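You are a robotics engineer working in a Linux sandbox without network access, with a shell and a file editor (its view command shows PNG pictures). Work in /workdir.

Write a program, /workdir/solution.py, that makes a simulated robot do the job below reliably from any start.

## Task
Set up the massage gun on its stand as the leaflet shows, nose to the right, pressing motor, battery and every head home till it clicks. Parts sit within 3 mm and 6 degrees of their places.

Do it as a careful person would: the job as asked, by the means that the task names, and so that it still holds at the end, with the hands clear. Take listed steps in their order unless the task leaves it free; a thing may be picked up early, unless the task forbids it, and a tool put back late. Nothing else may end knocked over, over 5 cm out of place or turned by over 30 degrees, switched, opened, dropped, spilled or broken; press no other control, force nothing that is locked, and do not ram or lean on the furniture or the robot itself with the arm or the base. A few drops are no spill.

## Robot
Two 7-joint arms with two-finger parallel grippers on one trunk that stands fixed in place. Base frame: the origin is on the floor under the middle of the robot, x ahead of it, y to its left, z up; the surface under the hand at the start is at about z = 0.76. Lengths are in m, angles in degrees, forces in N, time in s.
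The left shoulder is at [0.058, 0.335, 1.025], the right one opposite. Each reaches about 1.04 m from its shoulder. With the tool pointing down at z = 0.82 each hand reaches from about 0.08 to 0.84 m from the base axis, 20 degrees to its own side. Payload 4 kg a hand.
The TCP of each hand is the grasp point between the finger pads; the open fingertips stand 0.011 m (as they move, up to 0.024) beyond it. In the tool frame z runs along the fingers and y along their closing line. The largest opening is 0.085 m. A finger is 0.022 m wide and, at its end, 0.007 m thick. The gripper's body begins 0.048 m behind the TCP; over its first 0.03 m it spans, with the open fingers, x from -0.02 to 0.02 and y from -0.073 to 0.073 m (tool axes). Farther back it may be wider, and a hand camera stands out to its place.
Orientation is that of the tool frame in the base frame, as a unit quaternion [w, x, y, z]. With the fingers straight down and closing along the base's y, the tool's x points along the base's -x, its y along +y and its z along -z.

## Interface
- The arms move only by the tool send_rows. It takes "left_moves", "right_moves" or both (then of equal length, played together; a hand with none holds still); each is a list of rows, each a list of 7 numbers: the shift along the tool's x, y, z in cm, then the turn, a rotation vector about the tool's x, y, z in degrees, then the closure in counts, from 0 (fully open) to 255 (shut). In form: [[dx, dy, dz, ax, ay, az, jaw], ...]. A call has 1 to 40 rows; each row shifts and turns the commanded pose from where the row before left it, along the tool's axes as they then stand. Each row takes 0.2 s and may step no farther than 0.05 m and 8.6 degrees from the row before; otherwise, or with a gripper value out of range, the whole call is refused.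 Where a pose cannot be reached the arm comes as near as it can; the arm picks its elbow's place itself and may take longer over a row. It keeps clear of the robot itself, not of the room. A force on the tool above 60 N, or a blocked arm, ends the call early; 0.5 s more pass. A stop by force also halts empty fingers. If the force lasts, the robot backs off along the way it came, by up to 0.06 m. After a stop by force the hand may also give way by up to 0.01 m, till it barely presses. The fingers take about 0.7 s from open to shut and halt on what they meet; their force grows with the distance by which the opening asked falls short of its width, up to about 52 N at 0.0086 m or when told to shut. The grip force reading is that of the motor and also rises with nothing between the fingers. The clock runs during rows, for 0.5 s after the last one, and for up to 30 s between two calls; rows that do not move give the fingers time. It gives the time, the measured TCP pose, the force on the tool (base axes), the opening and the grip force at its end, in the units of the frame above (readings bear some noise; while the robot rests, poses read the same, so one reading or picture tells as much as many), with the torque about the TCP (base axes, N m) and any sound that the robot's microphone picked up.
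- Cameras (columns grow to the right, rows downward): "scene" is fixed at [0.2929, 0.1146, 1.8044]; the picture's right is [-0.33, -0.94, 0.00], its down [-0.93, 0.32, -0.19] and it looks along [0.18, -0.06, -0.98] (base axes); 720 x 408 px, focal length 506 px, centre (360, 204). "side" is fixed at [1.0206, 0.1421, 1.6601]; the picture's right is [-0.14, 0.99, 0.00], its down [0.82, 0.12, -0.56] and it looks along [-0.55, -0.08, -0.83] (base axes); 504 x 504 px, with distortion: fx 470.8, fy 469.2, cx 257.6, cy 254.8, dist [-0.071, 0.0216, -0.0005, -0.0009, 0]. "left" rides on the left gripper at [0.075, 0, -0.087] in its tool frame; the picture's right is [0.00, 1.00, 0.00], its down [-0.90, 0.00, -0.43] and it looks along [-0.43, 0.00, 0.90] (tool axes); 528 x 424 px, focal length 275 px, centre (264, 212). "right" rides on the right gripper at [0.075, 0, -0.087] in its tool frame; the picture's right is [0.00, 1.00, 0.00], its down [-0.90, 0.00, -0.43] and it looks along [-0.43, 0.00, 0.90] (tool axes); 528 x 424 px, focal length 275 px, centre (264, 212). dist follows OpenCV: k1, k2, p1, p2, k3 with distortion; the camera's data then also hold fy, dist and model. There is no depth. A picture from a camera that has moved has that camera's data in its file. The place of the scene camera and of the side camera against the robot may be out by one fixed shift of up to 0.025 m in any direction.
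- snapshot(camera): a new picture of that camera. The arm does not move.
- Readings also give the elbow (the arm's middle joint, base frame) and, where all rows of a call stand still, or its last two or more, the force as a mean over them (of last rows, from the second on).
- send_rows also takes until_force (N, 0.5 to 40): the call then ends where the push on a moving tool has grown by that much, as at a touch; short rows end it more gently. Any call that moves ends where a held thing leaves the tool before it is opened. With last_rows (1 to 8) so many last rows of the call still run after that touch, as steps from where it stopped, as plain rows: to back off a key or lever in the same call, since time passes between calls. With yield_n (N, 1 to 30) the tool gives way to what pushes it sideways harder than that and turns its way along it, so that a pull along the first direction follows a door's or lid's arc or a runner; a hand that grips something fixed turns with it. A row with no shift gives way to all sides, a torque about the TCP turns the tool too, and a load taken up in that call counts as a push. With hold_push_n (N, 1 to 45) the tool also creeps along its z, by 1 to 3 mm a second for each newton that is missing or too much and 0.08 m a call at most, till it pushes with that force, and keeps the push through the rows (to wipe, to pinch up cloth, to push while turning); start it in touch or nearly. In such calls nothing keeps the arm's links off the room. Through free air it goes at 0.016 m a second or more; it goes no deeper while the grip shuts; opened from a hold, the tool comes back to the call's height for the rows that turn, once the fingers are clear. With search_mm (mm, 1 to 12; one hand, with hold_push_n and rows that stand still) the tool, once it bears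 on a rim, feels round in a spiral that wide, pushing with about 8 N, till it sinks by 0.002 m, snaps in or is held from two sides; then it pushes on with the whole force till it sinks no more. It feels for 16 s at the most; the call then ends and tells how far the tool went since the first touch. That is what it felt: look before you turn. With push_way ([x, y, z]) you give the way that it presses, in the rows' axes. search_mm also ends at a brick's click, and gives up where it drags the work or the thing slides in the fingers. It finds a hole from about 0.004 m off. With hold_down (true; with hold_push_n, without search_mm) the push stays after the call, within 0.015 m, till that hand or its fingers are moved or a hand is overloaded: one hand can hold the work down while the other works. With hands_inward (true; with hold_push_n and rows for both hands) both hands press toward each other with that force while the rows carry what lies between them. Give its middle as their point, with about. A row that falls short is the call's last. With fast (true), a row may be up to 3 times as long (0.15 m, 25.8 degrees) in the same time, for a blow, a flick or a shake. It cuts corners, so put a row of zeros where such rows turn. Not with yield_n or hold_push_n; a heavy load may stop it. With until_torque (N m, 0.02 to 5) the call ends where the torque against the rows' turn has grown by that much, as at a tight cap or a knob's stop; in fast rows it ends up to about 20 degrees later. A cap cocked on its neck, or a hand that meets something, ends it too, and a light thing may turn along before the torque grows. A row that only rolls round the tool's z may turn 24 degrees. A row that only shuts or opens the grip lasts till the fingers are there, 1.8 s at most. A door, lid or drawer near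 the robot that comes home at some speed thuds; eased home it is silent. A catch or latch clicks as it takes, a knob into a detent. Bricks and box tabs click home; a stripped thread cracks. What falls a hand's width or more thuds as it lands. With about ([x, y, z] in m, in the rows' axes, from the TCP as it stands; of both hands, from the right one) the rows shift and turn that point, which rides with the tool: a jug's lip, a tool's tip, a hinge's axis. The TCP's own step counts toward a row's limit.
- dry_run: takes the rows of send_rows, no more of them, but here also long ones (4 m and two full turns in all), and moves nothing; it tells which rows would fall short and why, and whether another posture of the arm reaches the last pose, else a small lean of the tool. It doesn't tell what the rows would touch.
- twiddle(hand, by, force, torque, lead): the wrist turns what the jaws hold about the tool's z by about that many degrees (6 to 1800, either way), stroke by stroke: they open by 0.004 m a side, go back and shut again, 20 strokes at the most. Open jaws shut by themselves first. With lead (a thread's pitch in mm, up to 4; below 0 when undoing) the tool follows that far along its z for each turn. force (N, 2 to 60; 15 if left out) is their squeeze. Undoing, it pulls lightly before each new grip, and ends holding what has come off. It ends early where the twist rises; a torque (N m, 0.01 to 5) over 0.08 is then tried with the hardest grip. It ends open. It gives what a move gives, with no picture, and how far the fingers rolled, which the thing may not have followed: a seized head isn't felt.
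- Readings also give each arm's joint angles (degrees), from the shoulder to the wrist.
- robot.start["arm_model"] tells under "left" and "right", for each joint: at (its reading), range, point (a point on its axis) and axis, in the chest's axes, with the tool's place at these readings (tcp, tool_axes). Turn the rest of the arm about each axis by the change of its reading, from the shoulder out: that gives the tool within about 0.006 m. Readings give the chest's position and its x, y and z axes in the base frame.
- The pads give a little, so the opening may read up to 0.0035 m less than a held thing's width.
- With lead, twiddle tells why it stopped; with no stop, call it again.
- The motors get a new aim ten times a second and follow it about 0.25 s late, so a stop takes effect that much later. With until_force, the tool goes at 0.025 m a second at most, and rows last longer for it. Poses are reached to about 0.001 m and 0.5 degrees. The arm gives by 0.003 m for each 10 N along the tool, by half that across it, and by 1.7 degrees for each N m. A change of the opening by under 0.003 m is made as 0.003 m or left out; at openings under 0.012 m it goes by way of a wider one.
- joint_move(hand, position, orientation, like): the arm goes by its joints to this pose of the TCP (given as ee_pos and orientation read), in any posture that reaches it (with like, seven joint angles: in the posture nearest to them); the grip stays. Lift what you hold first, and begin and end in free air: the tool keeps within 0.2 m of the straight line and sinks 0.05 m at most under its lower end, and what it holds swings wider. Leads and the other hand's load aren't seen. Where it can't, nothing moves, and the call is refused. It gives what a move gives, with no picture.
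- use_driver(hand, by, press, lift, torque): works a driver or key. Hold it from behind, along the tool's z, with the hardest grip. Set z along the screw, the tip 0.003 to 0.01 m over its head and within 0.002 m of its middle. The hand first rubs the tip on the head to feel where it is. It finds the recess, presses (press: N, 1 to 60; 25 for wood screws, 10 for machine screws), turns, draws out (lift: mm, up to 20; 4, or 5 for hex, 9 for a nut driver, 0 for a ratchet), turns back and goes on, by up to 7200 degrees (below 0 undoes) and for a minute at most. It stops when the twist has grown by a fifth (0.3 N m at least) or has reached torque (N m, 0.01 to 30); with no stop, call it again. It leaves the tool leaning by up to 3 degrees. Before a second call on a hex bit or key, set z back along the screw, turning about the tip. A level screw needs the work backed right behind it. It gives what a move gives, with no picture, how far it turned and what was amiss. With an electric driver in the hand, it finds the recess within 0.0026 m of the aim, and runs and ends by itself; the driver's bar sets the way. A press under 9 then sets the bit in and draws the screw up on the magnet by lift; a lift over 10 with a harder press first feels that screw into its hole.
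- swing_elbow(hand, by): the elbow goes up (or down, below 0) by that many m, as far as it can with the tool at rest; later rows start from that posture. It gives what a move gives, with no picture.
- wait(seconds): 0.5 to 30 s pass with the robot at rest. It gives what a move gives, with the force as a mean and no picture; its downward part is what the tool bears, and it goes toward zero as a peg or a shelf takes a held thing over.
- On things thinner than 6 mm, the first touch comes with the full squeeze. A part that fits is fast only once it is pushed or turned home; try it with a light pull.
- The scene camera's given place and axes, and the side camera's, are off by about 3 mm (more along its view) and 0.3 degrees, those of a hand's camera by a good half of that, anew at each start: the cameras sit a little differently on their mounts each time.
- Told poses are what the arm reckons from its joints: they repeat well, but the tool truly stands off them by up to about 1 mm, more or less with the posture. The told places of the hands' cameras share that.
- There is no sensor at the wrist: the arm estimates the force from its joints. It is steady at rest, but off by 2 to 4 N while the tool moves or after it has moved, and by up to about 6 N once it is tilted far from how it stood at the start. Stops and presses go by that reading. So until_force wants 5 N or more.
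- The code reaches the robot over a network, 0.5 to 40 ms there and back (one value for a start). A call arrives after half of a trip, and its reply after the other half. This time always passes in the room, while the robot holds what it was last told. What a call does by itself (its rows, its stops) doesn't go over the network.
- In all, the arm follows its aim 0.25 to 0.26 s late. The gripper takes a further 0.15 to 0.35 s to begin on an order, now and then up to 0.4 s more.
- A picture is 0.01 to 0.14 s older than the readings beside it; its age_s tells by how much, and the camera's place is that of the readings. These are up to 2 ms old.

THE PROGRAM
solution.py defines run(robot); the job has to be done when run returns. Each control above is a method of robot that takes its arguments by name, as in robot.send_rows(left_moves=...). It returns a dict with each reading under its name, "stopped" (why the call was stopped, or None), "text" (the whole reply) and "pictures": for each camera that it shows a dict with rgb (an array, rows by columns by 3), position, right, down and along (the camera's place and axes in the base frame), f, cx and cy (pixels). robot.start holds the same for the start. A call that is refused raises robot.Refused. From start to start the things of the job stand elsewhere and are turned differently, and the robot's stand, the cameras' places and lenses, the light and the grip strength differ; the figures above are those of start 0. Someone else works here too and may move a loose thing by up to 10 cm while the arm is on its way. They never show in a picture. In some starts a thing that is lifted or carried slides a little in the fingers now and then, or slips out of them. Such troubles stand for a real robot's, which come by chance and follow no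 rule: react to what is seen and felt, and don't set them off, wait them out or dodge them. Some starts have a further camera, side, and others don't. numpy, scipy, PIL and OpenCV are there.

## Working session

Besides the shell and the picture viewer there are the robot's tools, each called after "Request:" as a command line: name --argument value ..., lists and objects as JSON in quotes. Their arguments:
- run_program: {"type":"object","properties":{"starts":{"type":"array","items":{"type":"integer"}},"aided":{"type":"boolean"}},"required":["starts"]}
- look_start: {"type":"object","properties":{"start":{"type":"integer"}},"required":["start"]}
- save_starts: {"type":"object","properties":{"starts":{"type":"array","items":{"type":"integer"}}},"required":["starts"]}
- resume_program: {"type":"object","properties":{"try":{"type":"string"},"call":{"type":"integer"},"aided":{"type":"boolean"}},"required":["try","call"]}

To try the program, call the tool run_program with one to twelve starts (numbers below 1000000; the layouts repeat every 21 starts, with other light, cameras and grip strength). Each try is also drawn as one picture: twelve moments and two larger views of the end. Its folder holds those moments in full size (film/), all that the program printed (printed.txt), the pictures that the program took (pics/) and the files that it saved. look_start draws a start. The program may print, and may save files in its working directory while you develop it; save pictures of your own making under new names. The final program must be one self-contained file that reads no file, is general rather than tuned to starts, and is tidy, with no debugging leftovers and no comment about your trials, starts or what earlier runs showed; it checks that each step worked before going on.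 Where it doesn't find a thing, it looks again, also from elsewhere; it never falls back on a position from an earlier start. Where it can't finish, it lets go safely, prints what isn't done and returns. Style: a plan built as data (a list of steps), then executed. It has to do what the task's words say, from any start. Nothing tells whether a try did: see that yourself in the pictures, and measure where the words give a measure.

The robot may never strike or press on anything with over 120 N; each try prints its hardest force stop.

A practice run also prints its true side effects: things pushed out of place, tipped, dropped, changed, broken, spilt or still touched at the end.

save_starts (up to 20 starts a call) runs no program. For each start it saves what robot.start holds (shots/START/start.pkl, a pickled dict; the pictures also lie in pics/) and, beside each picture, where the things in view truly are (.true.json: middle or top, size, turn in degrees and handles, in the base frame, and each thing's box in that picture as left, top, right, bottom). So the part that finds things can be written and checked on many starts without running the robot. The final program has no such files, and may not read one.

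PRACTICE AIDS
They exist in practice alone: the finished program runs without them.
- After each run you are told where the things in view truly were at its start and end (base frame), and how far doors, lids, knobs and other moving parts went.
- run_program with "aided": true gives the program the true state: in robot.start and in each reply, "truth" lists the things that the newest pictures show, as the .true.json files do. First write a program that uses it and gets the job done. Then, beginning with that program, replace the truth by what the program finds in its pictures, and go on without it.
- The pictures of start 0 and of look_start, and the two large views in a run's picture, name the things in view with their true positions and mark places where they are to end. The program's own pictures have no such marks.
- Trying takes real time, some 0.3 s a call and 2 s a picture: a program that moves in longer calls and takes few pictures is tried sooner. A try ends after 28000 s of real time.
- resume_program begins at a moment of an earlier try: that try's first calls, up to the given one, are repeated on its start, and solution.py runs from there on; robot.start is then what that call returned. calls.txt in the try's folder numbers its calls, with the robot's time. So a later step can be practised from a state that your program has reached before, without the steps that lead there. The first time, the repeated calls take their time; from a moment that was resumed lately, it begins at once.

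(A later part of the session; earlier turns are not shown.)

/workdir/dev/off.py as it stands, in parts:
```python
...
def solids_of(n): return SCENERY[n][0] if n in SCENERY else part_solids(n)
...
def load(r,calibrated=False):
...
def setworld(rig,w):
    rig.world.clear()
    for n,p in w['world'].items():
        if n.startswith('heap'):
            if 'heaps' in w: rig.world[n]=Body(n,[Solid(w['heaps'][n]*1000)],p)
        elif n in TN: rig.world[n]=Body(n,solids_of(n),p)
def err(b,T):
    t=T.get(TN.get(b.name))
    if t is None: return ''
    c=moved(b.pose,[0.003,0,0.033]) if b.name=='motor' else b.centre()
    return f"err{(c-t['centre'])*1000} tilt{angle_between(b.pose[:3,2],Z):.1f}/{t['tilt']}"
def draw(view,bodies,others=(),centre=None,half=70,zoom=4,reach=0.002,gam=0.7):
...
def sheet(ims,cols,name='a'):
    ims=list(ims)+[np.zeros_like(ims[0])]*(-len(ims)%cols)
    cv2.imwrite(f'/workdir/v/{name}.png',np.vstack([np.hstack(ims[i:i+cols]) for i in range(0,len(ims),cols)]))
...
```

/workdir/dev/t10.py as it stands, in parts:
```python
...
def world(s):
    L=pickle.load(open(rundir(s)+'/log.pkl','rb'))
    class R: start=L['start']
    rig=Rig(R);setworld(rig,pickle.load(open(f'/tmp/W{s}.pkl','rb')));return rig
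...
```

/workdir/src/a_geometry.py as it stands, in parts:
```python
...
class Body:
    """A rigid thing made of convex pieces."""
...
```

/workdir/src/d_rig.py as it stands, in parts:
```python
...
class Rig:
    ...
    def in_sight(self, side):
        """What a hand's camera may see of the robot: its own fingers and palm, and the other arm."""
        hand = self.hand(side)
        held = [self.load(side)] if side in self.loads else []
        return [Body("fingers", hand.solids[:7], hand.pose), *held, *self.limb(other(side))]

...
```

```bash
cd /workdir && cat src/f_eyes.py src/g_job.py
```

```text
# ------------------------------------------------- keeping track of things

WIDE = (0.04, 0.025, 0.016)
LEVEL = leeway((15, 15, 0.3), (0.05, 0.05, 10))
# Each large thing's pieces, those that it is searched by, the height of its foot in mm and its likely headings.
SCENERY = {
    "stand": (stand_solids(), range(1, 12, 2), BOARD_HEIGHT, range(0, 360, 5)),
    "board": (board_solids(), [0], 0, range(-180, 0, 3)),
    "box": (box_solids(), [0, 1], 0, range(-90, 90, 6)),
    "leaflet": (leaflet_solids(), [0], 0, range(-150, -30, 4)),
}
EASIEST_FIRST = ("flat", "bullet", "fork", "wedge", "thumb", "motor", "cushion", "handle", "battery", "ball")
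# Where the left camera looks from, and at what, to see the whole table; the right one mirrors it.
OVERVIEWS = np.array([[(0.62, 0.1, 1.24), (0.66, 0.12, 0.78)], [(0.38, 0.2, 1.25), (0.68, 0.18, 0.78)],
                      [(0.6, 0.5, 1.22), (0.72, 0.25, 0.78)]])
UNSEEN = Body("unseen", [block((400, 740), (-900, 900), (0, 170)), block((740, 1300), (-900, 900), (0, 280))],
              shift(TABLE_Z * Z))
SIGHT_LINES = np.array([direction(a, e) for a in range(0, 360, 30) for e in (20, 35, 50, 65)] + [direction(0, 88)])
LITTER = Body("litter", [block((400, 1300), (-900, 900), (0, 45))], shift(TABLE_Z * Z))
IN_HAND = leeway(5, 8)
HOST_GIVE = {"stand": STEADY, "handle": leeway((3, 3, 0.5), (1.5, 1.5, 0.01)), "motor": leeway((3, 3, 1), (1.5, 1.5, 5))}


def apart(a, b):
    return np.linalg.norm(a.centre() - b.centre())


class Eyes:
    """Keeps what the rig knows of the things up to date."""

    def __init__(self, rig):
        self.rig, self.world = rig, rig.world
        self.seated = []
        self.last_seen = {}

    def others(self, *names):
        return [body for name, body in self.world.items() if name not in names and body.solids[0].paint]

    def loose(self):
        return [name for name in PARTS if name in self.world and name not in self.seated]

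    def update(self, body):
        """Takes a thing's new pose; what is seated on it goes along."""
        before, self.world[body.name] = self.world.get(body.name), body
        for rider in (self.world[name] for name in self.seated if SOCKETS[name][0] == body.name):
            self.update(rider.at(body.pose @ inverse(before.pose) @ rider.pose))

    def forget(self, part):
        self.last_seen[part.name] = ground(part.centre(), self.others(part.name)) + 0.02 * Z
        self.world.pop(part.name, None)

    def close_view(self, points, sides, distance, hiding, earlier=(), lowest=30, **options):
        """A picture of some points from where the bodies hide least of them, unlike the earlier views."""
        target = (points.min(0) + points.max(0)) / 2
        eyes, costs = [], []
        for line in SIGHT_LINES[SIGHT_LINES[:, 2] > np.sin(np.radians(lowest))]:
            eye = target + distance * line
            lengths = np.linalg.norm(points - eye, axis=1)
            hidden = np.mean(first_hits(hiding, eye, unit(points - eye))[0] < lengths - 0.002)
            alike = sum(2 * max(0, 1 - angle_between(line, view.eye - target) / 60) for view in earlier)
            for stretch in (1, 1.3, 1.7):
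                eyes.append(target + distance * stretch * line)
                costs.append(4 * hidden + alike + stretch - 1)
        return self.rig.look(sides, target, eyes, costs, **options)

    def close_views(self, body, count, sides=SIDES, distance=0.19, earlier=()):
        points = moved(body.pose, body.corners[::len(body.corners) // 40 + 1])
        views = list(earlier)
        for _ in range(count):
            views.append(self.close_view(points, sides, distance, self.others(body.name), views, keep_clear=[LITTER]))
        return views

    def overviews(self, scatter):
        """Pictures of the whole table, taken from well above whatever may stand on it."""
        self.world["unseen"] = UNSEEN
        views = []
        try:
            for side, mirror in zip(SIDES, ([1, 1, 1], [1, -1, 1])):
                for eye, target in OVERVIEWS * mirror:
                    offsets = self.rig.random.normal(0, scatter, 3) + np.r_[[0 * Z], 0.05 * np.eye(3), -0.05 * np.eye(3)]
                    views.append(self.rig.look([side], target, eye + offsets, np.sign(np.arange(len(offsets)))))
        finally:
            del self.world["unseen"]
        return views

    def find_large(self, name, views):
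        solids, marks, foot, headings = SCENERY[name]
        known = [self.world[earlier] for earlier in itertools.takewhile(name.__ne__, SCENERY) if earlier in self.world]
        guesses = search(views, Body(name, solids), [solids[i] for i in marks], TABLE_Z + foot * MM, headings, known)
        return best_fit([(guess, LEVEL) for guess in guesses], views, known, (WIDE, FINE[:4]))

    def find_part(self, name, views, near=None):
        found = locate(self.world.get(name) or Body(name, part_solids(name)), views, self.others(name), near)
        if found and found.quality > 0:
            self.world[name] = found.body

    def survey(self):
        """Finds everything on the table, and learns from the stand's rings how the cameras sit."""
        views = []
        for scatter in (0, 0.03, 0.05):
            views += self.overviews(scatter)
            stand = self.find_large("stand", views)
            if stand and stand.quality > LIKELY:
                break
        else:
            raise Trouble("the stand is nowhere to be seen")
        self.update(stand.body)
        balance(views, stand.body)
        for name in list(SCENERY)[1:]:
            found = self.find_large(name, views)
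            if found:
                self.world[name] = found.body
        self.world.update({heap.name: heap for heap in heaps(views, self.world["board"])})
        held = [load.name for load in self.rig.loads.values()]
        for name in EASIEST_FIRST:
            if name not in self.seated + held:
                self.find_part(name, views)
        for side in SIDES:
            views += self.close_views(self.world["stand"], 2, [side], 0.25)
        self.update(fit([(self.world["stand"], LEVEL)], views, self.others("stand"), FINE, calibrate=True)[0].body)
        self.update(fit([(self.world["board"], LEVEL)], views, self.others("board"), FINE)[0].body)

    def search_near(self, name):
        if name in self.last_seen:
            area = Body(name, [block((-80, 80), (-80, 80), (0, 20))], shift(self.last_seen[name]))
            self.find_part(name, self.close_views(area, 3, distance=0.34), self.last_seen[name])

    def search_everywhere(self, name):
        self.find_part(name, self.overviews(0.03))

    def inspect(self, name):
        """Measures a loose part from close by, searching ever more widely if it isn't where it was."""
        for find, enough in ((None, LIKELY), (self.search_near, LIKELY / 2), (self.search_everywhere, LIKELY / 2)):
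            if find:
                find(name)
            for _ in range(2):
                guess = self.world.get(name)
                if guess is None:
                    break
                views = self.close_views(guess, 2)
                found = locate(guess, views, self.others(name), guess.centre())
                if found is None or found.quality < enough:
                    self.forget(guess)
                    break
                self.world[name] = found.body
                if apart(found.body, guess) < 0.03:
                    self.check_neighbours(found.body, views)
                    return views
        raise Trouble(f"the {name} is nowhere to be seen")

    def check_neighbours(self, part, views):
        for neighbour in [self.world[name] for name in self.loose() if name != part.name]:
            if apart(neighbour, part) < 0.12:
                found = locate(neighbour, views, self.others(neighbour.name), neighbour.centre())
                if found and found.quality > FAIR:
                    self.update(found.body)

    def measure(self, part, views, reaches=FINE):
        """Fits a part together with what takes it; gives both fits."""
        host = self.world[SOCKETS[part.name][0]]
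        fits = fit([(part, IN_HAND), (host, HOST_GIVE[host.name])], views, self.others(part.name, host.name), reaches)
        if fits[1].quality > LIKELY:
            self.update(fits[1].body)
        return fits
# ----------------------------------------------------------------- the job

ATTEMPTS = 9
TOUCH_FORCE, PRESS_FORCES = 9, (20, 30, 40)
ARM_GIVE = 0.0012


def deviation(pose, goal, part):
    """How far a part at a pose is from a goal, in m and in degrees."""
    error = inverse(nearest_alike(goal, part.at(pose))) @ pose
    return np.linalg.norm(moved(error, part.middle) - part.middle), np.degrees(np.linalg.norm(twist_of(error)[3:]))


class Job:
    """The steps of the plan, and the handling that they share."""

    def __init__(self, robot):
        self.rig = Rig(robot)
        self.eyes, self.world = Eyes(self.rig), self.rig.world
        self.failed_grips = []
        self.doubted = {}
        self.outdated = False

    # Taking and leaving things.

    def grasp(self, move, views):
        """Comes up to a part, makes sure that it is still there and closes on it."""
        rig, side, part = self.rig, move.side, self.world[move.name]
        tool = part.pose @ move.grip
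        rig.grip(side, move.opening)
        if not rig.travel(side, backed_off(tool, Z, move.run_up), [tool, shift(move.lift) @ tool],
                          clear_way=other(side) not in rig.loads):
            self.failed_grips.append(tool)
            raise Trouble(f"there is no way to the {part.name}")
        view = rig.picture(side)
        found = fit([(part, IN_HAND)], [*views, view], self.eyes.others(part.name), FINE[2:])[0].body
        evidence = find_edges(found, view, self.eyes.others(part.name), 2 * MM).evidence
        if len(evidence) > 10 and evidence.mean() < 0 and not (
                part.name in self.doubted and apart(self.doubted[part.name], part) < 0.005):
            self.doubted[part.name] = part
            rig.nudge(side, 0.04 * Z, until_force=TOUCH_FORCE)
            raise Trouble(f"the {part.name} isn't where it was")
        self.eyes.update(found)
        tool = view.as_told(found.pose) @ move.grip
        rig.slide(side, backed_off(tool, Z, move.run_up))
        rig.slide(side, tool, 0.005, until_force=TOUCH_FORCE)
        there = np.linalg.norm(rig.tool(side)[:3, 3] - tool[:3, 3]) < 0.004
        if not there or abs(rig.grip(side, 0) - move.width) > 0.006:
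            self.failed_grips.append(tool)
            self.let_go(side, Z, move.opening)
            raise Trouble(f"the fingers missed the {part.name}")

    def take(self, move, views):
        rig, side = self.rig, move.side
        self.grasp(move, views)
        if not rig.nudge(side, move.lift, 0.005, until_force=25) and self.holds(side):
            self.failed_grips.append(rig.tool(side))
            rig.slide(side, self.world[move.name].pose @ move.grip, 0.005, until_force=TOUCH_FORCE)
            self.let_go(side, Z, move.opening)
            raise Trouble(f"the {move.name} doesn't come free")
        rig.loads[side] = self.world.pop(move.name).at(inverse(move.grip))
        self.expect_load(side)

    def holds(self, side):
        self.rig.settle()
        return self.rig.width(side) > 0.008

    def expect_load(self, side):
        if not self.holds(side):
            raise Trouble(f"the {self.rig.loads[side].name} has slipped out of the fingers")

    def let_go(self, side, up, opening):
        """Opens the fingers and draws them back."""
        rig = self.rig
        rig.slide(side, rig.tool(side))
        rig.grip(side, opening)
        rig.slide(side, backed_off(rig.aims[side], up), 0.005, until_force=15)

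    def release(self, side, up, extra):
        part = self.rig.load(side)
        self.let_go(side, up, self.rig.width(side) + extra)
        del self.rig.loads[side]
        self.world[part.name] = part

    def carry(self, side, goal, up):
        """Takes the held part to just short of a goal; gives the tool's pose at the goal, or None."""
        tool = Planner(self.rig, self.rig.load(side)).setting(side, goal, up)
        if tool is None or not self.rig.travel(side, shift(BACK_OFF * up) @ tool, [tool]):
            return None
        self.expect_load(side)
        return tool

    def lay_down(self, side, first_choice=()):
        """Leaves the held part in the open."""
        for rest in itertools.chain(first_choice, Planner(self.rig, self.rig.load(side)).rests()):
            tool = self.carry(side, rest, Z)
            if tool is not None:
                self.rig.slide(side, shift(0.012 * Z) @ tool, 0.005, until_force=TOUCH_FORCE)
                if not self.rig.now["stopped"]:
                    self.rig.slide(side, shift(-0.02 * Z) @ tool, 0.0015, until_force=6)
                self.expect_load(side)
                self.release(side, Z, 0.02)
                return
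        raise Trouble(f"there is nowhere to leave the {self.rig.loads[side].name}")

    # Putting a part in its place.

    def watch(self, side, place):
        """Pictures of a held part over its socket, by its own hand and, if it finds a place, by the other."""
        rig, part = self.rig, self.rig.load(side)
        own = rig.picture(side)
        mouth = place @ shift(SOCKETS[part.name][1] * MM * Z)
        rim = [0.015 * direction(azimuth, 0) + 0.002 * Z for azimuth in range(0, 360, 60)]
        points = np.vstack([moved(mouth, rim), moved(part.pose, rim), moved(part.pose, np.add(rim, 0.02 * Z))])
        lowered = rig.hand(side, shift(-BACK_OFF * place[:3, 2]) @ rig.tool(side))
        try:
            return [own, self.eyes.close_view(points, [other(side)], 0.2, self.eyes.others() + rig.limb(side)[:3] + [lowered],
                                              [own], lowest=15, keep_clear=[lowered, LITTER], clear_way=False)]
        except Trouble:
            return [own]

    def line_up(self, side, views, reaches):
        """Measures the held part and its socket; gives the tool's pose with the part home."""
        rig, part = self.rig, self.rig.load(side)
        held, host = self.eyes.measure(part, views, reaches)
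        if host.quality < 0:
            self.outdated = True
            raise Trouble(f"the {host.body.name} isn't where it was")
        if held.quality < 0:
            self.lay_down(side)
            raise Trouble(f"the {part.name} sits askew in the fingers")
        seen = part.at(views[0].as_told(held.body.pose))
        rig.loads[side] = part.at(inverse(rig.tool(side)) @ seen.pose)
        distance, angle = deviation(seen.pose, part.pose, part)
        if distance > 0.005 or angle > 8:
            raise Trouble(f"the {part.name} has slid in the fingers")
        return nearest_alike(views[0].as_told(place_of(part.name, self.world)), seen) @ inverse(rig.loads[side].pose)

    def brace(self, side, hands):
        """Holds the motor against the push on its nose."""
        motor = self.world["motor"]
        move = Planner(self.rig, motor, besides=hands).best(motor.pose, Z, [side])
        if move is None:
            raise Trouble("there is no room to hold the motor")
        self.grasp(move._replace(lift=0 * Z), [])

    def press(self, side, home, up, depth, clicks):
        """Pushes the held part in till it bottoms or clicks; tells whether it got past the rim."""
        rig, before = self.rig, self.rig.clicks

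        def short():
            return (rig.tool(side)[:3, 3] - home[:3, 3]) @ up

        rig.slide(side, shift(-TOUCH_FORCE * ARM_GIVE * up) @ home, 0.002, until_force=TOUCH_FORCE)
        if short() > depth - 0.003:
            return False
        for force in PRESS_FORCES:
            if rig.clicks > before or not clicks and short() < 0.002:
                break
            rig.nudge(side, -(max(0, short()) + force * ARM_GIVE + 0.004) * up, 0.002, until_force=force)
        return True

    def insert(self, side):
        rig, name = self.rig, self.rig.loads[side].name
        place, depth = place_of(name, self.world), SOCKETS[name][1] * MM
        up = place[:3, 2]
        if self.carry(side, place, up) is None:
            self.lay_down(side)
            raise Trouble(f"the {name} can't be put in as it is held")
        views = self.watch(side, place)
        cameras = [side, other(side)][:len(views)]
        home = self.line_up(side, views, COARSE + FINE)
        before = rig.clicks
        if name == "ball":
            self.brace(other(side), [rig.hand(side, home), rig.hand(side)])
        try:
            for _ in range(3):
                rig.slide(side, shift((depth + 0.008) * up) @ home, 0.005, until_force=TOUCH_FORCE)
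                home = self.line_up(side, [rig.picture(camera) for camera in cameras], FINE[1:])
                rig.slide(side, shift((depth + 0.005) * up) @ home)
                if self.press(side, home, up, depth, name != "handle"):
                    break
                self.expect_load(side)
            else:
                rig.slide(side, shift(BACK_OFF * up) @ home, 0.005, until_force=15)
                raise Trouble(f"the {name} doesn't find its way in")
            self.release(side, up, RELEASE)
        finally:
            if name == "ball":
                self.let_go(other(side), Z, WIDEST)
        if name != "handle" and rig.clicks == before:
            raise Trouble(f"the {name} hasn't clicked")
        self.eyes.seated.append(name)
        self.confirm(name, [rig.picture(camera) for camera in cameras])

    def confirm(self, name, views):
        """Makes sure by pictures that a part sits in its place."""
        found, _ = self.eyes.measure(self.world[name], views)
        distance, angle = deviation(found.body.pose, place_of(name, self.world), found.body)
        if found.quality < 0 or found.quality > LIKELY and (distance > 0.003 or angle > 6):
            self.eyes.seated.remove(name)
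            raise Trouble(f"the {name} doesn't sit in its place")
        self.eyes.update(found.body.at(nearest_alike(place_of(name, self.world), found.body))
                         if name != "motor" else found.body)

    def advance(self, name):
        """One move towards getting a part home."""
        for side, load in list(self.rig.loads.items()):
            if load.name == name:
                return self.insert(side)
            self.lay_down(side)
        views = self.eyes.inspect(name)
        sides = ["right"] if name == "ball" else SIDES
        move, direct = next_move(self.rig, name, sides, self.eyes.loose(), self.failed_grips)
        if move is None:
            raise Trouble(f"no grasp gets at the {name}")
        self.take(move, views if move.name == name else self.eyes.inspect(move.name))
        return self.insert(move.side) if direct else self.lay_down(move.side, [move.goal])

    def recover(self):
        for side in list(self.rig.loads):
            if not self.holds(side):
                self.eyes.forget(self.rig.load(side))
                del self.rig.loads[side]
        if self.outdated:
            self.outdated = False
            self.eyes.survey()

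    # The steps.

    def survey(self, _):
        self.eyes.survey()

    def install(self, name):
        host = SOCKETS[name][0]
        if host != "stand" and host not in self.eyes.seated:
            raise Trouble(f"the {host} isn't in its place")
        self.failed_grips.clear()
        trouble = Trouble("it took too many moves")
        for _ in range(ATTEMPTS):
            if name in self.eyes.seated:
                return
            try:
                self.advance(name)
            except Trouble as latest:
                trouble = latest
                self.recover()
        if name not in self.eyes.seated:
            raise trouble

    def withdraw(self, _):
        for side in list(self.rig.loads):
            self.lay_down(side)
        for side in SIDES:
            self.rig.park(side)


PLAN = [
    ("survey", "table"),
    ("install", "battery"),
    ("install", "handle"),
    ("install", "motor"),
    ("install", "ball"),
    *(("install", head) for head in ("fork", "wedge", "thumb", "cushion", "bullet", "flat")),
    ("withdraw", "hands"),
]


def run(robot):
    job = Job(robot)
    for action, thing in PLAN:
        try:
            getattr(job, action)(thing)
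        except Trouble as trouble:
            print(f"Not done: {action} the {thing} ({trouble}).")
```

```bash
cd /workdir && cat dev/wrap.py dev/trace.py dev/off.py dev/t10.py; ls runs/011_start7 runs/011_start7/film | head -40
```

```text
# ======================= development harness (never part of the final program)
import pickle,time,traceback
np.set_printoptions(precision=2,suppress=True,linewidth=200)
class Dev:
    log=[];T={};tag='';t0=time.time();rig=None;f=None;calls=0;worlds=[]
def note(*a):
    if Dev.f is None: Dev.f=open('notes.txt','w')
    print(f"[{Dev.calls} {Dev.rig.now['time_s'] if Dev.rig else 0:.0f}s {time.time()-Dev.t0:.0f}r]",*a,file=Dev.f,flush=True)
def lean(now): return {k:x for k,x in now.items() if k not in('pictures','truth','arm_model')}
class Spy:
    def __init__(s,robot):
        s.r=robot;s.Refused=robot.Refused;s.start=robot.start
        for t in robot.start.get('truth',[]) or []: Dev.T[t['name']]=t
    def __getattr__(s,k):
        fn=getattr(s.r,k)
        def f(**a):
            Dev.calls+=1
            r=fn(**a)
            for t in r.get('truth',[]) or []: Dev.T[t['name']]=t
            if k=='snapshot':
                p=r['pictures'][a['camera']]
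                Dev.log.append(dict(tag=Dev.tag,call=Dev.calls,side=a['camera'],pic={x:y for x,y in p.items() if x!='rgb'},now=lean(Dev.rig.now),truth=dict(Dev.T),
                    world={n:b.pose for n,b in Dev.rig.world.items()},loads={h:(b.name,b.pose) for h,b in Dev.rig.loads.items()}))
            elif r.get('stopped') or 'heard' in r['text'] or 'reach' in r['text']:
                note('   *',k,r.get('stopped'),[l for l in r['text'].split('\n') if 'heard' in l or 'reach' in l or 'search' in l])
            return r
        return f
_init=Rig.__init__
def _spy_init(self,robot):
    _init(self,Spy(robot));Dev.rig=self
Rig.__init__=_spy_init
def keep_world(tag):
    Dev.worlds.append(dict(tag=tag,call=Dev.calls,world={n:b.pose for n,b in Dev.rig.world.items()},heaps={n:b.corners for n,b in Dev.rig.world.items() if n.startswith('heap')},now=lean(Dev.rig.now),truth=dict(Dev.T),lenses={h:(l.mount,l.gains) for h,l in Dev.rig.lenses.items()}))
def dump():
    pickle.dump(dict(log=Dev.log,worlds=Dev.worlds,truth=Dev.T,start={k:x for k,x in Dev.rig.robot.start.items() if k not in('truth','pictures')}),open('log.pkl','wb'))
TN={'battery':'spare battery','handle':'gun handle','motor':'gun motor','stand':'gun stand','board':'drying board','box':'A-marked box','leaflet':'massage gun leaflet',**{n:n+' head' for n in list(HEADS)+['ball']}}
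def err(b):
    t=Dev.T.get(TN.get(b.name))
    return '' if t is None else f"err{(b.centre()-t['centre'])*1000} tilt{angle_between(b.pose[:3,2],Z):.1f}/{t['tilt']}"
def _trace(cls,name,show=None,tag=False):
    fn=getattr(cls,name) if cls else globals()[name]
    def w(*a,**k):
        if tag: Dev.tag=name+' '+' '.join(x for x in a if isinstance(x,str))
        r=fn(*a,**k)
        if show:
            try: note(name,show(r,*a,**k))
            except Exception: note(traceback.format_exc())
        return r
    setattr(cls,name,w) if cls else globals().__setitem__(name,w)
_ti=Trouble.__init__
def _t(self,*a): _ti(self,*a);note('!!',*a)
Trouble.__init__=_t
def _move(r,rig,name,*a):
    m,d=r
    if m is None: return 'NONE'
    g=m.grip;c=g[:3,3]+g[:3,2]*fingertip(m.width)
    return f"{m.name} {'direct' if d else 'DETOUR'} {m.side[0]}{m.cost:.1f} p{angle_between(-g[:3,2],Z):.0f} z{c[2]*1000:.0f} w{m.width*1000:.0f}+{(m.opening-m.width)*1000:.0f}"
def _dv(pose,goal,part): return '%.1fmm %.1fdeg'%tuple(np.multiply(deviation(pose,goal,part),[1000,1]))
_trace(None,'next_move',_move)
_trace(None,'locate',lambda r,p,*a,**k:f"{p.name} q{r.quality:.2f} {err(r.body)}" if r else p.name+' none')
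_trace(Eyes,'survey',lambda r,e:keep_world('survey'),True)
_trace(Eyes,'inspect',None,True)
_trace(Eyes,'measure',lambda r,e,part,views,*a:f"{part.name} n{len(views)} q{r[0].quality:.2f} host{r[1].quality:.2f} chg {_dv(r[0].body.pose,part.pose,part)} off{moved(inverse(place_of(part.name,e.world)),r[0].body.pose[:3,3])*1000} {deviation(r[0].body.pose,place_of(part.name,e.world),part)[1]:.1f}deg")
_trace(Job,'grasp',lambda r,j,m,v:f"{m.name} w{j.rig.width(m.side)*1000:.1f} F{j.rig.force(m.side)} off{(j.rig.tool(m.side)[:3,3]-j.rig.aims[m.side][:3,3])*1000}",True)
_trace(Job,'lay_down',lambda *a:'',True)
_trace(Job,'insert',lambda r,j,s:keep_world('insert'),True)
_trace(Job,'confirm',None,True)
_press=Job.press
def _p(j,side,home,up,*a):
    rig=j.rig;call=rig.call;f0=rig.force(side)
    def state(): 
        d=rig.tool(side)[:3,3]-home[:3,3];return f"short{d@up*1000:.1f} lat{np.linalg.norm(d-up*(d@up))*1000:.1f} ang{np.degrees(np.linalg.norm(twist_of(inverse(home)@rig.tool(side))[3:])):.1f} F{(rig.force(side)-f0)@up:.1f} {rig.force(side)-f0} w{rig.width(side)*1000:.1f}"
    note('  pre',state())
    def c(control,**k):
        r=call(control,**k);note('  press',k.get('until_force'),state());return r
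    rig.call=c
    try: return _press(j,side,home,up,*a)
    finally: del rig.call
Job.press=_p
_run=run
def run(robot):
    try: _run(robot)
    except Exception: note(traceback.format_exc());print('EXC')
    keep_world('end');dump()
# offline helpers: loads the modules, logs and draws overlays
import sys,pickle,glob,time;sys.path[:0]=['/workdir','/workdir/dev']
for _f in sorted(glob.glob('/workdir/src/[a-z]_*.py')): exec(compile(open(_f).read(),_f,'exec'))
np.set_printoptions(precision=2,suppress=True,linewidth=200)
TN={'battery':'spare battery','handle':'gun handle','motor':'gun motor','stand':'gun stand','board':'drying board','box':'A-marked box','leaflet':'massage gun leaflet',**{n:n+' head' for n in list(HEADS)+['ball']}}
def solids_of(n): return SCENERY[n][0] if n in SCENERY else part_solids(n)
def rundir(r):
    return r if '/' in str(r) else sorted(glob.glob(f'/workdir/runs/01[01]_start{r}'))[-1] if isinstance(r,int) else '/workdir/runs/'+r
def load(r,calibrated=False):
    d=rundir(r);L=pickle.load(open(d+'/log.pkl','rb'))
    class R: start=L['start']
    rig=Rig(R);V=[]
    if calibrated:
        for h,(m,g) in L['worlds'][-1]['lenses'].items(): rig.lenses[h].mount,rig.lenses[h].gains=m,g
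    files=sorted((f for f in glob.glob(d+'/pics/*.png') if not f.split('/')[-1].startswith('000')),key=lambda f:int(f.split('/')[-1].split('_')[0]))
    assert len(files)==len(L['log']),(len(files),len(L['log']))
    for l,f in zip(L['log'],files):
        if l['side']=='scene': continue
        rig.now=l['now'];pic=dict(l['pic'],rgb=cv2.imread(f)[:,:,::-1])
        v=View(pic,rig.lenses[l['side']],rig.in_sight(l['side']));v.tag=l['tag'];v.side=l['side'];v.l=l;V.append(v)
    rig.now=L['start']
    return rig,V,L
def setworld(rig,w):
    rig.world.clear()
    for n,p in w['world'].items():
        if n.startswith('heap'):
            if 'heaps' in w: rig.world[n]=Body(n,[Solid(w['heaps'][n]*1000)],p)
        elif n in TN: rig.world[n]=Body(n,solids_of(n),p)
def err(b,T):
    t=T.get(TN.get(b.name))
    if t is None: return ''
    c=moved(b.pose,[0.003,0,0.033]) if b.name=='motor' else b.centre()
    return f"err{(c-t['centre'])*1000} tilt{angle_between(b.pose[:3,2],Z):.1f}/{t['tilt']}"
def draw(view,bodies,others=(),centre=None,half=70,zoom=4,reach=0.002,gam=0.7):
    c=view.project(bodies[0].centre() if centre is None else centre).round().astype(int)
    M=np.array([[zoom,0,(half-c[0])*zoom],[0,zoom,(half-c[1])*zoom]],float)
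    im=cv2.warpAffine((view.rgb[:,:,::-1]**gam*255).astype(np.uint8),M,(int(2*half*zoom),)*2,flags=cv2.INTER_CUBIC)
    for b in bodies:
        e=find_edges(b,view,[o for o in list(others)+list(bodies) if o is not b],reach)
        px=view.project(e.points)
        for p,n,o,w in zip(px,e.normals,e.offsets,e.weights):
            cv2.circle(im,tuple((M@[*p,1]).round().astype(int).tolist()),1,(255,0,255),-1)
            if w>0.15: cv2.circle(im,tuple((M@[*(p+n*o),1]).round().astype(int).tolist()),1,(0,255,0),-1)
    return im
def sheet(ims,cols,name='a'):
    ims=list(ims)+[np.zeros_like(ims[0])]*(-len(ims)%cols)
    cv2.imwrite(f'/workdir/v/{name}.png',np.vstack([np.hstack(ims[i:i+cols]) for i in range(0,len(ims),cols)]))
def yaw(P): return np.degrees(np.arctan2(P[1,0],P[0,0]))
exec(open('/workdir/dev/off.py').read())
def describe(m,part):
    g=m.grip;t=part.pose@g;u=m.goal@g;c=g[:3,3]+g[:3,2]*fingertip(m.width)
    az=lambda v:np.degrees(np.arctan2(v[1],v[0]))
    return f"{m.side[0]}{m.cost:.1f} p{angle_between(-g[:3,2],Z):.0f} z{c[2]*1000:.0f} w{m.width*1000:.0f}+{(m.opening-m.width)*1000:.0f}"
def world(s):
    L=pickle.load(open(rundir(s)+'/log.pkl','rb'))
    class R: start=L['start']
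    rig=Rig(R);setworld(rig,pickle.load(open(f'/tmp/W{s}.pkl','rb')));return rig
ORDER=['battery','handle','motor','ball','fork','wedge','thumb','cushion','bullet','flat']
if __name__=='__main__':
  for s in map(int,sys.argv[1:]):
    rig=world(s);line=str(s);T0=time.time()
    if s in(10,11): rig.world['stand']=rig.world['stand'].at(rig.world['board'].pose@shift([0,-0.025,0.014]))
    for i,n in enumerate(ORDER):
        line+=f" | {n[:3]}";t=time.time()
        for k in range(4):
            m,final=next_move(rig,n,['right'] if n=='ball' else SIDES,ORDER[i:],())
            if m is None: line+=' NONE';break
            if not final or m.cost>1.3: line+=' '+('' if final else f'>{m.name[:3]} ')+describe(m,rig.world[m.name])+('' if final else f" @{(moved(inverse(rig.world['board'].pose),m.goal[:3,3])[:2]*1000).round()}")
            rig.world[m.name]=rig.world[m.name].at(m.goal)
            if final: break
        if time.time()-t>10: line+=f' T{time.time()-t:.0f}'
        rig.world[n]=rig.world[n].at(place_of(n,rig.world))
    print(line,f'{time.time()-T0:.0f}s',flush=True)
runs/011_start7:
calls.txt
film
film.png
log.pkl
notes.txt
pics
printed.txt
solution.py

runs/011_start7/film:
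00_0s.png
01_66s.png
02_103s.png
03_168s.png
04_265s.png
05_378s.png
06_581s.png
07_760s.png
08_950s.png
09_1184s.png
10_1392s.png
11_1692s.png
```

```bash
cd /workdir && grep -v "too many moves" runs/011_start7/notes.txt | cut -c1-170 | sed -n 1,135p
```

```text
[18 35s 29r] locate flat q0.88 err[ 0.09 -1.53 -0.52] tilt0.1/0
[18 35s 29r] locate bullet q0.84 err[-0.11 -1.83  0.53] tilt0.2/0
[18 35s 35r] locate fork q0.33 err[ 0.93 -2.72  0.31] tilt74.1/74
[18 35s 40r] locate wedge q0.33 err[ 0.24 -0.15 -1.41] tilt0.4/0
[18 35s 41r] locate thumb q0.61 err[ 0.02  0.06 -0.19] tilt0.3/0
[18 35s 41r] locate motor q0.33 err[ -0.33 -11.52   0.2 ] tilt0.2/0
[18 35s 42r] locate cushion q0.62 err[-0.12 -0.29 -2.03] tilt0.2/0
[18 35s 43r] locate handle q0.56 err[-0.25 -1.85  0.26] tilt0.3/0
[18 35s 46r] locate battery q0.37 err[ 0.21 -1.3  -0.99] tilt86.6/90
[18 35s 46r] locate ball q0.70 err[ 0.37 -0.29 -2.11] tilt0.2/0
[32 77s 73r] survey None
[40 92s 85r] locate battery q0.48 err[ 0.91 -0.75  0.18] tilt89.5/90
[40 92s 86r] next_move battery direct r1.0 p45 z38 w38+12
[47 103s 93r] grasp battery w38.0 F[-0.3 -0.5  0.8] off[0.33 0.7  0.45]
[56 118s 107r] !! there is no place to look from
[56 118s 107r] measure battery n1 q0.78 host0.57 chg 0.8mm 0.8deg off[-0.86  0.46 59.89] 0.8deg
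[59 121s 111r] measure battery n1 q0.67 host0.64 chg 0.9mm 1.0deg off[-1.19  0.7  34.22] 1.0deg
[60 122s 113r]   pre short31.4 lat0.4 ang0.1 F0.0 [0. 0. 0.] w38.0
[61 122s 120r]    * send_rows stopped in row 16 (right hand): the force on the tool changed by as much as was asked; the commanded pose now lies on the row's line, as far
[61 125s 120r]   press 9 short8.6 lat1.6 ang0.5 F-1.0 [ 0.7  2.8 -1. ] w38.0
[62 125s 125r]    * send_rows stopped in row 11 (right hand): the force on the tool changed by as much as was asked; the commanded pose now lies on the row's line, as far
[62 128s 125r]   press 20 short0.5 lat1.5 ang0.4 F1.9 [-0.2  2.5  1.9] w38.0
[67 134s 131r] measure battery n1 q0.69 host0.47 chg 2.8mm 3.5deg off[-3.67 -1.65 -2.34] 3.8deg
[67 134s 131r] !! the battery doesn't sit in its place
[76 144s 140r] locate battery q0.35 err[ 0.68 -0.51 -0.43] tilt0.5/1
[76 144s 140r] locate flat q0.91 err[ 0.9  -1.77 -0.13] tilt0.4/0
[76 144s 140r] next_move battery direct r0.1 p0 z42 w38+20
[83 156s 149r] grasp battery w38.0 F[-2.2 -1.1  0.2] off[-0.39 -0.58 -0.04]
[84 156s 154r]    * send_rows None ['heard: pop']
[92 168s 165r] measure battery n2 q0.60 host0.35 chg 1.6mm 1.1deg off[ 0.16  0.02 61.04] 1.0deg
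[97 172s 173r] measure battery n2 q0.54 host0.32 chg 0.3mm 0.4deg off[-0.27 -0.14 33.92] 0.4deg
[98 173s 174r]   pre short31.2 lat0.1 ang0.4 F0.0 [0. 0. 0.] w38.0
[99 173s 182r]    * send_rows stopped in row 16 (right hand): the force on the tool changed by as much as was asked; the commanded pose now lies on the row's line, as far
[99 176s 182r]   press 9 short8.0 lat0.4 ang0.2 F-0.2 [ 1.9  0.1 -0.2] w38.0
[100 176s 189r]    * send_rows stopped in row 12 (right hand): the force on the tool changed by as much as was asked; the commanded pose now lies on the row's line, as fa
[100 179s 189r]   press 20 short0.2 lat0.3 ang0.1 F0.5 [0.7 0.  0.5] w38.0
[107 186s 197r] measure battery n2 q0.68 host0.29 chg 1.3mm 1.1deg off[ 1.42  0.26 -0.58] 1.0deg
[107 186s 197r] insert None
[114 195s 206r] locate handle q0.37 err[ 0.19  1.77 -0.74] tilt2.8/0
[114 195s 206r] locate flat q0.79 err[ 0.42 -0.77 -0.55] tilt0.4/0
[114 195s 206r] locate bullet q0.81 err[ 0.67 -0.57 -0.04] tilt0.1/0
[114 195s 206r] next_move handle direct r0.2 p0 z82 w42+20
[123 211s 219r] grasp handle w42.0 F[ 0.5 -0.5  1.1] off[-0.43  0.02  0.04]
[136 232s 244r] measure handle n2 q0.36 host0.72 chg 7.1mm 8.6deg off[ 5.39  5.9  53.75] 8.7deg
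[136 232s 244r] !! the handle has slid in the fingers
[144 238s 253r] measure handle n2 q0.42 host0.62 chg 0.6mm 0.8deg off[ 0.65  1.64 60.51] 1.0deg
[149 242s 258r] measure handle n2 q0.31 host0.68 chg 0.4mm 3.5deg off[ 3.55  2.74 33.75] 3.6deg
[150 244s 259r]   pre short31.0 lat1.0 ang0.2 F0.0 [0. 0. 0.] w41.6
[151 244s 264r]    * send_rows stopped in row 12 (right hand): the force on the tool changed by as much as was asked; the commanded pose now lies on the row's line, as fa
[151 247s 264r]   press 9 short17.8 lat0.5 ang0.2 F0.5 [0.6 0.5 0.5] w41.6
[152 247s 269r]    * send_rows stopped in row 9 (right hand): the force on the tool changed by as much as was asked; the commanded pose now lies on the row's line, as far
[152 249s 269r]   press 20 short17.7 lat0.1 ang0.6 F0.0 [1.3 0.2 0. ] w41.6
[153 249s 275r]    * send_rows stopped in row 12 (right hand): the force on the tool changed by as much as was asked; the commanded pose now lies on the row's line, as fa
[153 252s 275r]   press 30 short16.9 lat2.6 ang0.4 F2.9 [0.1 1.2 2.9] w41.6
[154 252s 285r]    * send_rows stopped in row 20 (right hand): the force on the tool changed by as much as was asked; the commanded pose now lies on the row's line, as fa
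[154 257s 285r]   press 40 short10.0 lat18.3 ang1.5 F0.4 [-0.2  1.   0.4] w41.6
[161 264s 294r] measure handle n2 q-0.13 host0.59 chg 3.7mm 6.2deg off[ 7.72 15.53  7.57] 5.7deg
[161 264s 294r] !! the handle doesn't sit in its place
[167 269s 301r] locate handle q0.06 err[ -87.44 -123.16   35.87] tilt86.8/91
[176 283s 314r] locate handle q0.00 err[-155.38   47.42   10.81] tilt87.4/91
[194 319s 345r] locate handle q0.09 err[-276.95  112.22   16.24] tilt100.9/91
[201 333s 357r] locate handle q0.03 err[-343.77   50.     43.81] tilt6.2/91
[201 333s 357r] !! the handle is nowhere to be seen
[211 348s 371r] locate handle q0.03 err[-247.89   68.31   48.45] tilt2.3/91
[221 364s 385r] locate handle q0.05 err[-318.15  112.49   36.47] tilt4.8/91
[222 367s 397r] !! there is no place to look from
[232 388s 413r] locate handle q0.03 err[-263.24  201.47   35.48] tilt0.5/91
[239 399s 422r] locate handle q0.07 err[-325.87  267.06   34.38] tilt5.2/91
[249 420s 447r] !! there is no place to look from
[259 444s 466r] locate handle q0.06 err[-259.73   84.15   52.87] tilt116.5/91
[266 455s 476r] locate handle q0.03 err[-248.14   40.04   40.19] tilt85.3/91
[267 459s 488r] !! there is no place to look from
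[276 480s 507r] locate handle q0.06 err[-372.06  141.99   30.92] tilt0.1/91
[282 490s 516r] locate handle q0.13 err[-343.34  184.03   36.84] tilt0.4/91
[288 498s 525r] locate handle q0.09 err[-342.33  234.95   31.92] tilt0.8/91
[289 504s 539r] !! there is no place to look from
[295 519s 552r] locate handle q0.10 err[-348.16  176.65   33.67] tilt0.4/91
[306 537s 567r] locate handle q0.07 err[-240.95  243.7    41.05] tilt87.1/91
[314 550s 579r] locate handle q0.03 err[-252.05  201.1    49.24] tilt6.0/91
[315 554s 591r] !! there is no place to look from
[325 577s 608r] locate handle q0.07 err[-265.72  149.36   63.88] tilt97.3/91
[332 588s 619r] locate handle q0.14 err[-240.53   90.73   33.6 ] tilt90.0/91
[338 598s 628r] locate handle q0.12 err[-301.06  209.32   -2.7 ] tilt94.5/91
[339 602s 640r] !! there is no place to look from
[339 602s 640r] !! the handle isn't in its place
[339 602s 640r] !! the motor isn't in its place
[346 620s 655r] locate fork q0.48 err[-0.09 -1.05 -0.15] tilt74.2/74
[346 620s 656r] next_move fork direct l1.8 p45 z59 w35+20
[353 638s 667r] grasp fork w35.2 F[-0.2  0.4 -0.2] off[0.27 0.07 0.41]
[363 654s 683r] measure fork n2 q0.52 host0.72 chg 10.1mm 17.8deg off[-3.7  21.7  61.76] 17.8deg
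[363 654s 683r] !! the fork has slid in the fingers
[371 663s 692r] measure fork n2 q0.55 host0.62 chg 0.9mm 0.7deg off[-0.4   1.36 60.85] 0.8deg
[376 668s 700r] measure fork n2 q0.45 host0.53 chg 1.2mm 0.4deg off[-0.36  0.79 25.56] 0.2deg
[377 668s 702r]   pre short23.0 lat0.9 ang0.2 F0.0 [0. 0. 0.] w34.8
[378 668s 708r]    * send_rows stopped in row 13 (left hand): the force on the tool changed by as much as was asked; the commanded pose now lies on the row's line, as far
[378 672s 708r]   press 9 short5.2 lat0.7 ang0.4 F-0.1 [ 0.6  0.2 -0.1] w34.8
[379 672s 715r]    * send_rows stopped in row 12 (left hand): the force on the tool changed by as much as was asked; the commanded pose now lies on the row's line, as far
[379 674s 715r]   press 20 short-0.1 lat0.5 ang0.4 F-0.1 [-0.2  0.4 -0.1] w34.8
[386 682s 722r] measure fork n2 q0.23 host0.53 chg 0.8mm 2.1deg off[ 0.22 -0.3   0.43] 1.7deg
[386 682s 722r] insert None
[392 689s 728r] locate wedge q0.62 err[ 0.2   0.03 -0.96] tilt0.4/0
[392 689s 728r] locate motor q0.44 err[ -0.01 -11.56  -0.24] tilt1.9/0
[392 689s 728r] locate ball q0.74 err[ 1.95  0.62 -1.25] tilt2.9/0
[392 689s 728r] locate thumb q0.65 err[ 3.42 -0.61 -2.67] tilt6.9/0
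[392 689s 728r] locate cushion q0.69 err[ 0.44 -0.41 -2.03] tilt1.0/0
[392 689s 729r] next_move wedge direct l1.2 p0 z26 w24+20
[399 700s 736r] grasp wedge w23.6 F[ 1.  -1.7 -0.2] off[-0.79  0.03  0.23]
[414 724s 759r] measure wedge n2 q0.49 host0.40 chg 1.2mm 0.3deg off[ 1.61  0.54 60.34] 0.4deg
[419 729s 767r] measure wedge n2 q0.38 host0.51 chg 0.6mm 1.8deg off[ 1.34  0.86 26.18] 2.0deg
[420 730s 768r]   pre short22.8 lat0.2 ang0.3 F0.0 [0. 0. 0.] w23.6
[421 730s 773r]    * send_rows stopped in row 10 (left hand): the force on the tool changed by as much as was asked; the commanded pose now lies on the row's line, as far
[421 732s 773r]   press 9 short11.8 lat0.9 ang0.3 F1.5 [-1.2  0.2  1.5] w23.6
[422 732s 778r]    * send_rows stopped in row 12 (left hand): the force on the tool changed by as much as was asked; the commanded pose now lies on the row's line, as far
[422 735s 778r]   press 20 short5.0 lat1.1 ang0.2 F2.2 [-0.3  0.9  2.2] w23.6
[423 735s 784r]    * send_rows stopped in row 14 (left hand): the force on the tool changed by as much as was asked; the commanded pose now lies on the row's line, as far
[423 738s 784r]   press 30 short0.2 lat0.6 ang0.4 F2.9 [-1.   1.5  2.9] w23.6
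[430 745s 790r] measure wedge n2 q0.11 host0.52 chg 1.8mm 2.6deg off[-1.15 -0.46 -0.78] 2.4deg
[430 745s 790r] insert None
[437 755s 797r] locate thumb q0.69 err[ 0.7 -0.   0.3] tilt0.7/0
[437 755s 797r] locate ball q0.80 err[0.91 0.36 0.  ] tilt0.4/0
[437 755s 797r] locate cushion q0.72 err[ 0.73 -0.36 -1.22] tilt0.1/0
[437 755s 798r] next_move thumb direct l0.3 p0 z36 w21+20
[447 773s 809r] grasp thumb w20.7 F[ 0.6 -0.3 -0.7] off[-0.38  0.01  0.23]
[457 790s 826r] measure thumb n2 q0.36 host0.15 chg 1.0mm 0.4deg off[ 0.57  0.45 58.89] 0.4deg
[462 794s 834r] measure thumb n2 q0.18 host0.23 chg 0.5mm 2.3deg off[-0.03  0.47 25.7 ] 2.6deg
[463 795s 835r]   pre short22.9 lat0.3 ang0.3 F0.0 [0. 0. 0.] w20.7
[464 795s 840r]    * send_rows stopped in row 10 (left hand): the force on the tool changed by as much as was asked; the commanded pose now lies on the row's line, as far
[464 798s 840r]   press 9 short8.2 lat0.2 ang0.3 F-4.2 [ 1.4 -0.3 -4.2] w20.7
[465 798s 846r]    * send_rows stopped in row 13 (left hand): the force on the tool changed by as much as was asked; the commanded pose now lies on the row's line, as far
[465 801s 846r]   press 20 short3.5 lat0.7 ang0.3 F1.1 [ 1.3 -0.1  1.1] w20.7
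[466 801s 852r]    * send_rows stopped in row 14 (left hand): the force on the tool changed by as much as was asked; the commanded pose now lies on the row's line, as far
[466 804s 852r]   press 30 short-0.5 lat0.3 ang0.4 F3.3 [1.2 0.5 3.3] w20.7
[473 811s 858r] measure thumb n2 q0.21 host0.20 chg 4.4mm 14.2deg off[11.61 -1.41 -2.18] 14.5deg
[473 811s 858r] !! the thumb doesn't sit in its place
[480 820s 866r] locate thumb q0.00 err[-1.17 -4.77  1.51] tilt13.0/1
```

```bash
cd /workdir && cat > dev/t12.py <<'E'
exec(open('/workdir/dev/off.py').read())
run=sys.argv[1];calls=[int(c) for c in sys.argv[2].split(',')];names=sys.argv[3].split(',')
half=int(sys.argv[4]) if len(sys.argv)>4 else 110
rig,V,L=load(run,True)
ims=[]
for v in V:
    if v.l['call'] in calls or (len(calls)==2 and calls[0]<=v.l['call']<=calls[1]):
        rig.now=v.l['now'];setworld(rig,v.l);rig.loads={h:Body(n,solids_of(n),p) for h,(n,p) in v.l['loads'].items()}
        held={b.name:rig.load(h) for h,b in rig.loads.items()}
        bs=[held.get(n) or rig.world[n] for n in names if n in held or n in rig.world]
        v.robot_parts=rig.in_sight(v.side)
        im=draw(v,bs,[b for n,b in rig.world.items() if n not in names and b.solids[0].paint],half=half,zoom=480/(2*half))
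        cv2.putText(im,f"{v.l['call']} {v.side}",(5,20),0,0.6,(0,255,255),2);ims.append(im)
        print(v.l['call'],v.side,[err(b,v.l['truth']) for b in bs])
sheet(ims,3)
E
OMP_NUM_THREADS=1 python3 dev/t12.py 011_start7 124,150 handle,stand 150
```

```text
131 right ['err[-1.6   0.8  -0.96] tilt0.0/2', 'err[ 1.43 -0.59  0.09] tilt0.1/0']
136 left ['err[-1.6   0.8  -0.96] tilt0.0/2', 'err[ 1.43 -0.59  0.09] tilt0.1/0']
141 right ['err[-1.55  1.72 -6.89] tilt0.1/11', 'err[ 1.79 -0.66  0.29] tilt0.2/0']
144 left ['err[-1.55  1.82 -6.89] tilt0.1/11', 'err[ 1.79 -0.66  0.29] tilt0.2/0']
147 right ['err[-1.56  2.   -5.85] tilt0.2/9', 'err[ 1.66 -0.56  0.4 ] tilt0.2/0']
149 left ['err[-1.56  2.   -5.85] tilt0.2/9', 'err[ 1.66 -0.56  0.4 ] tilt0.2/0']
```

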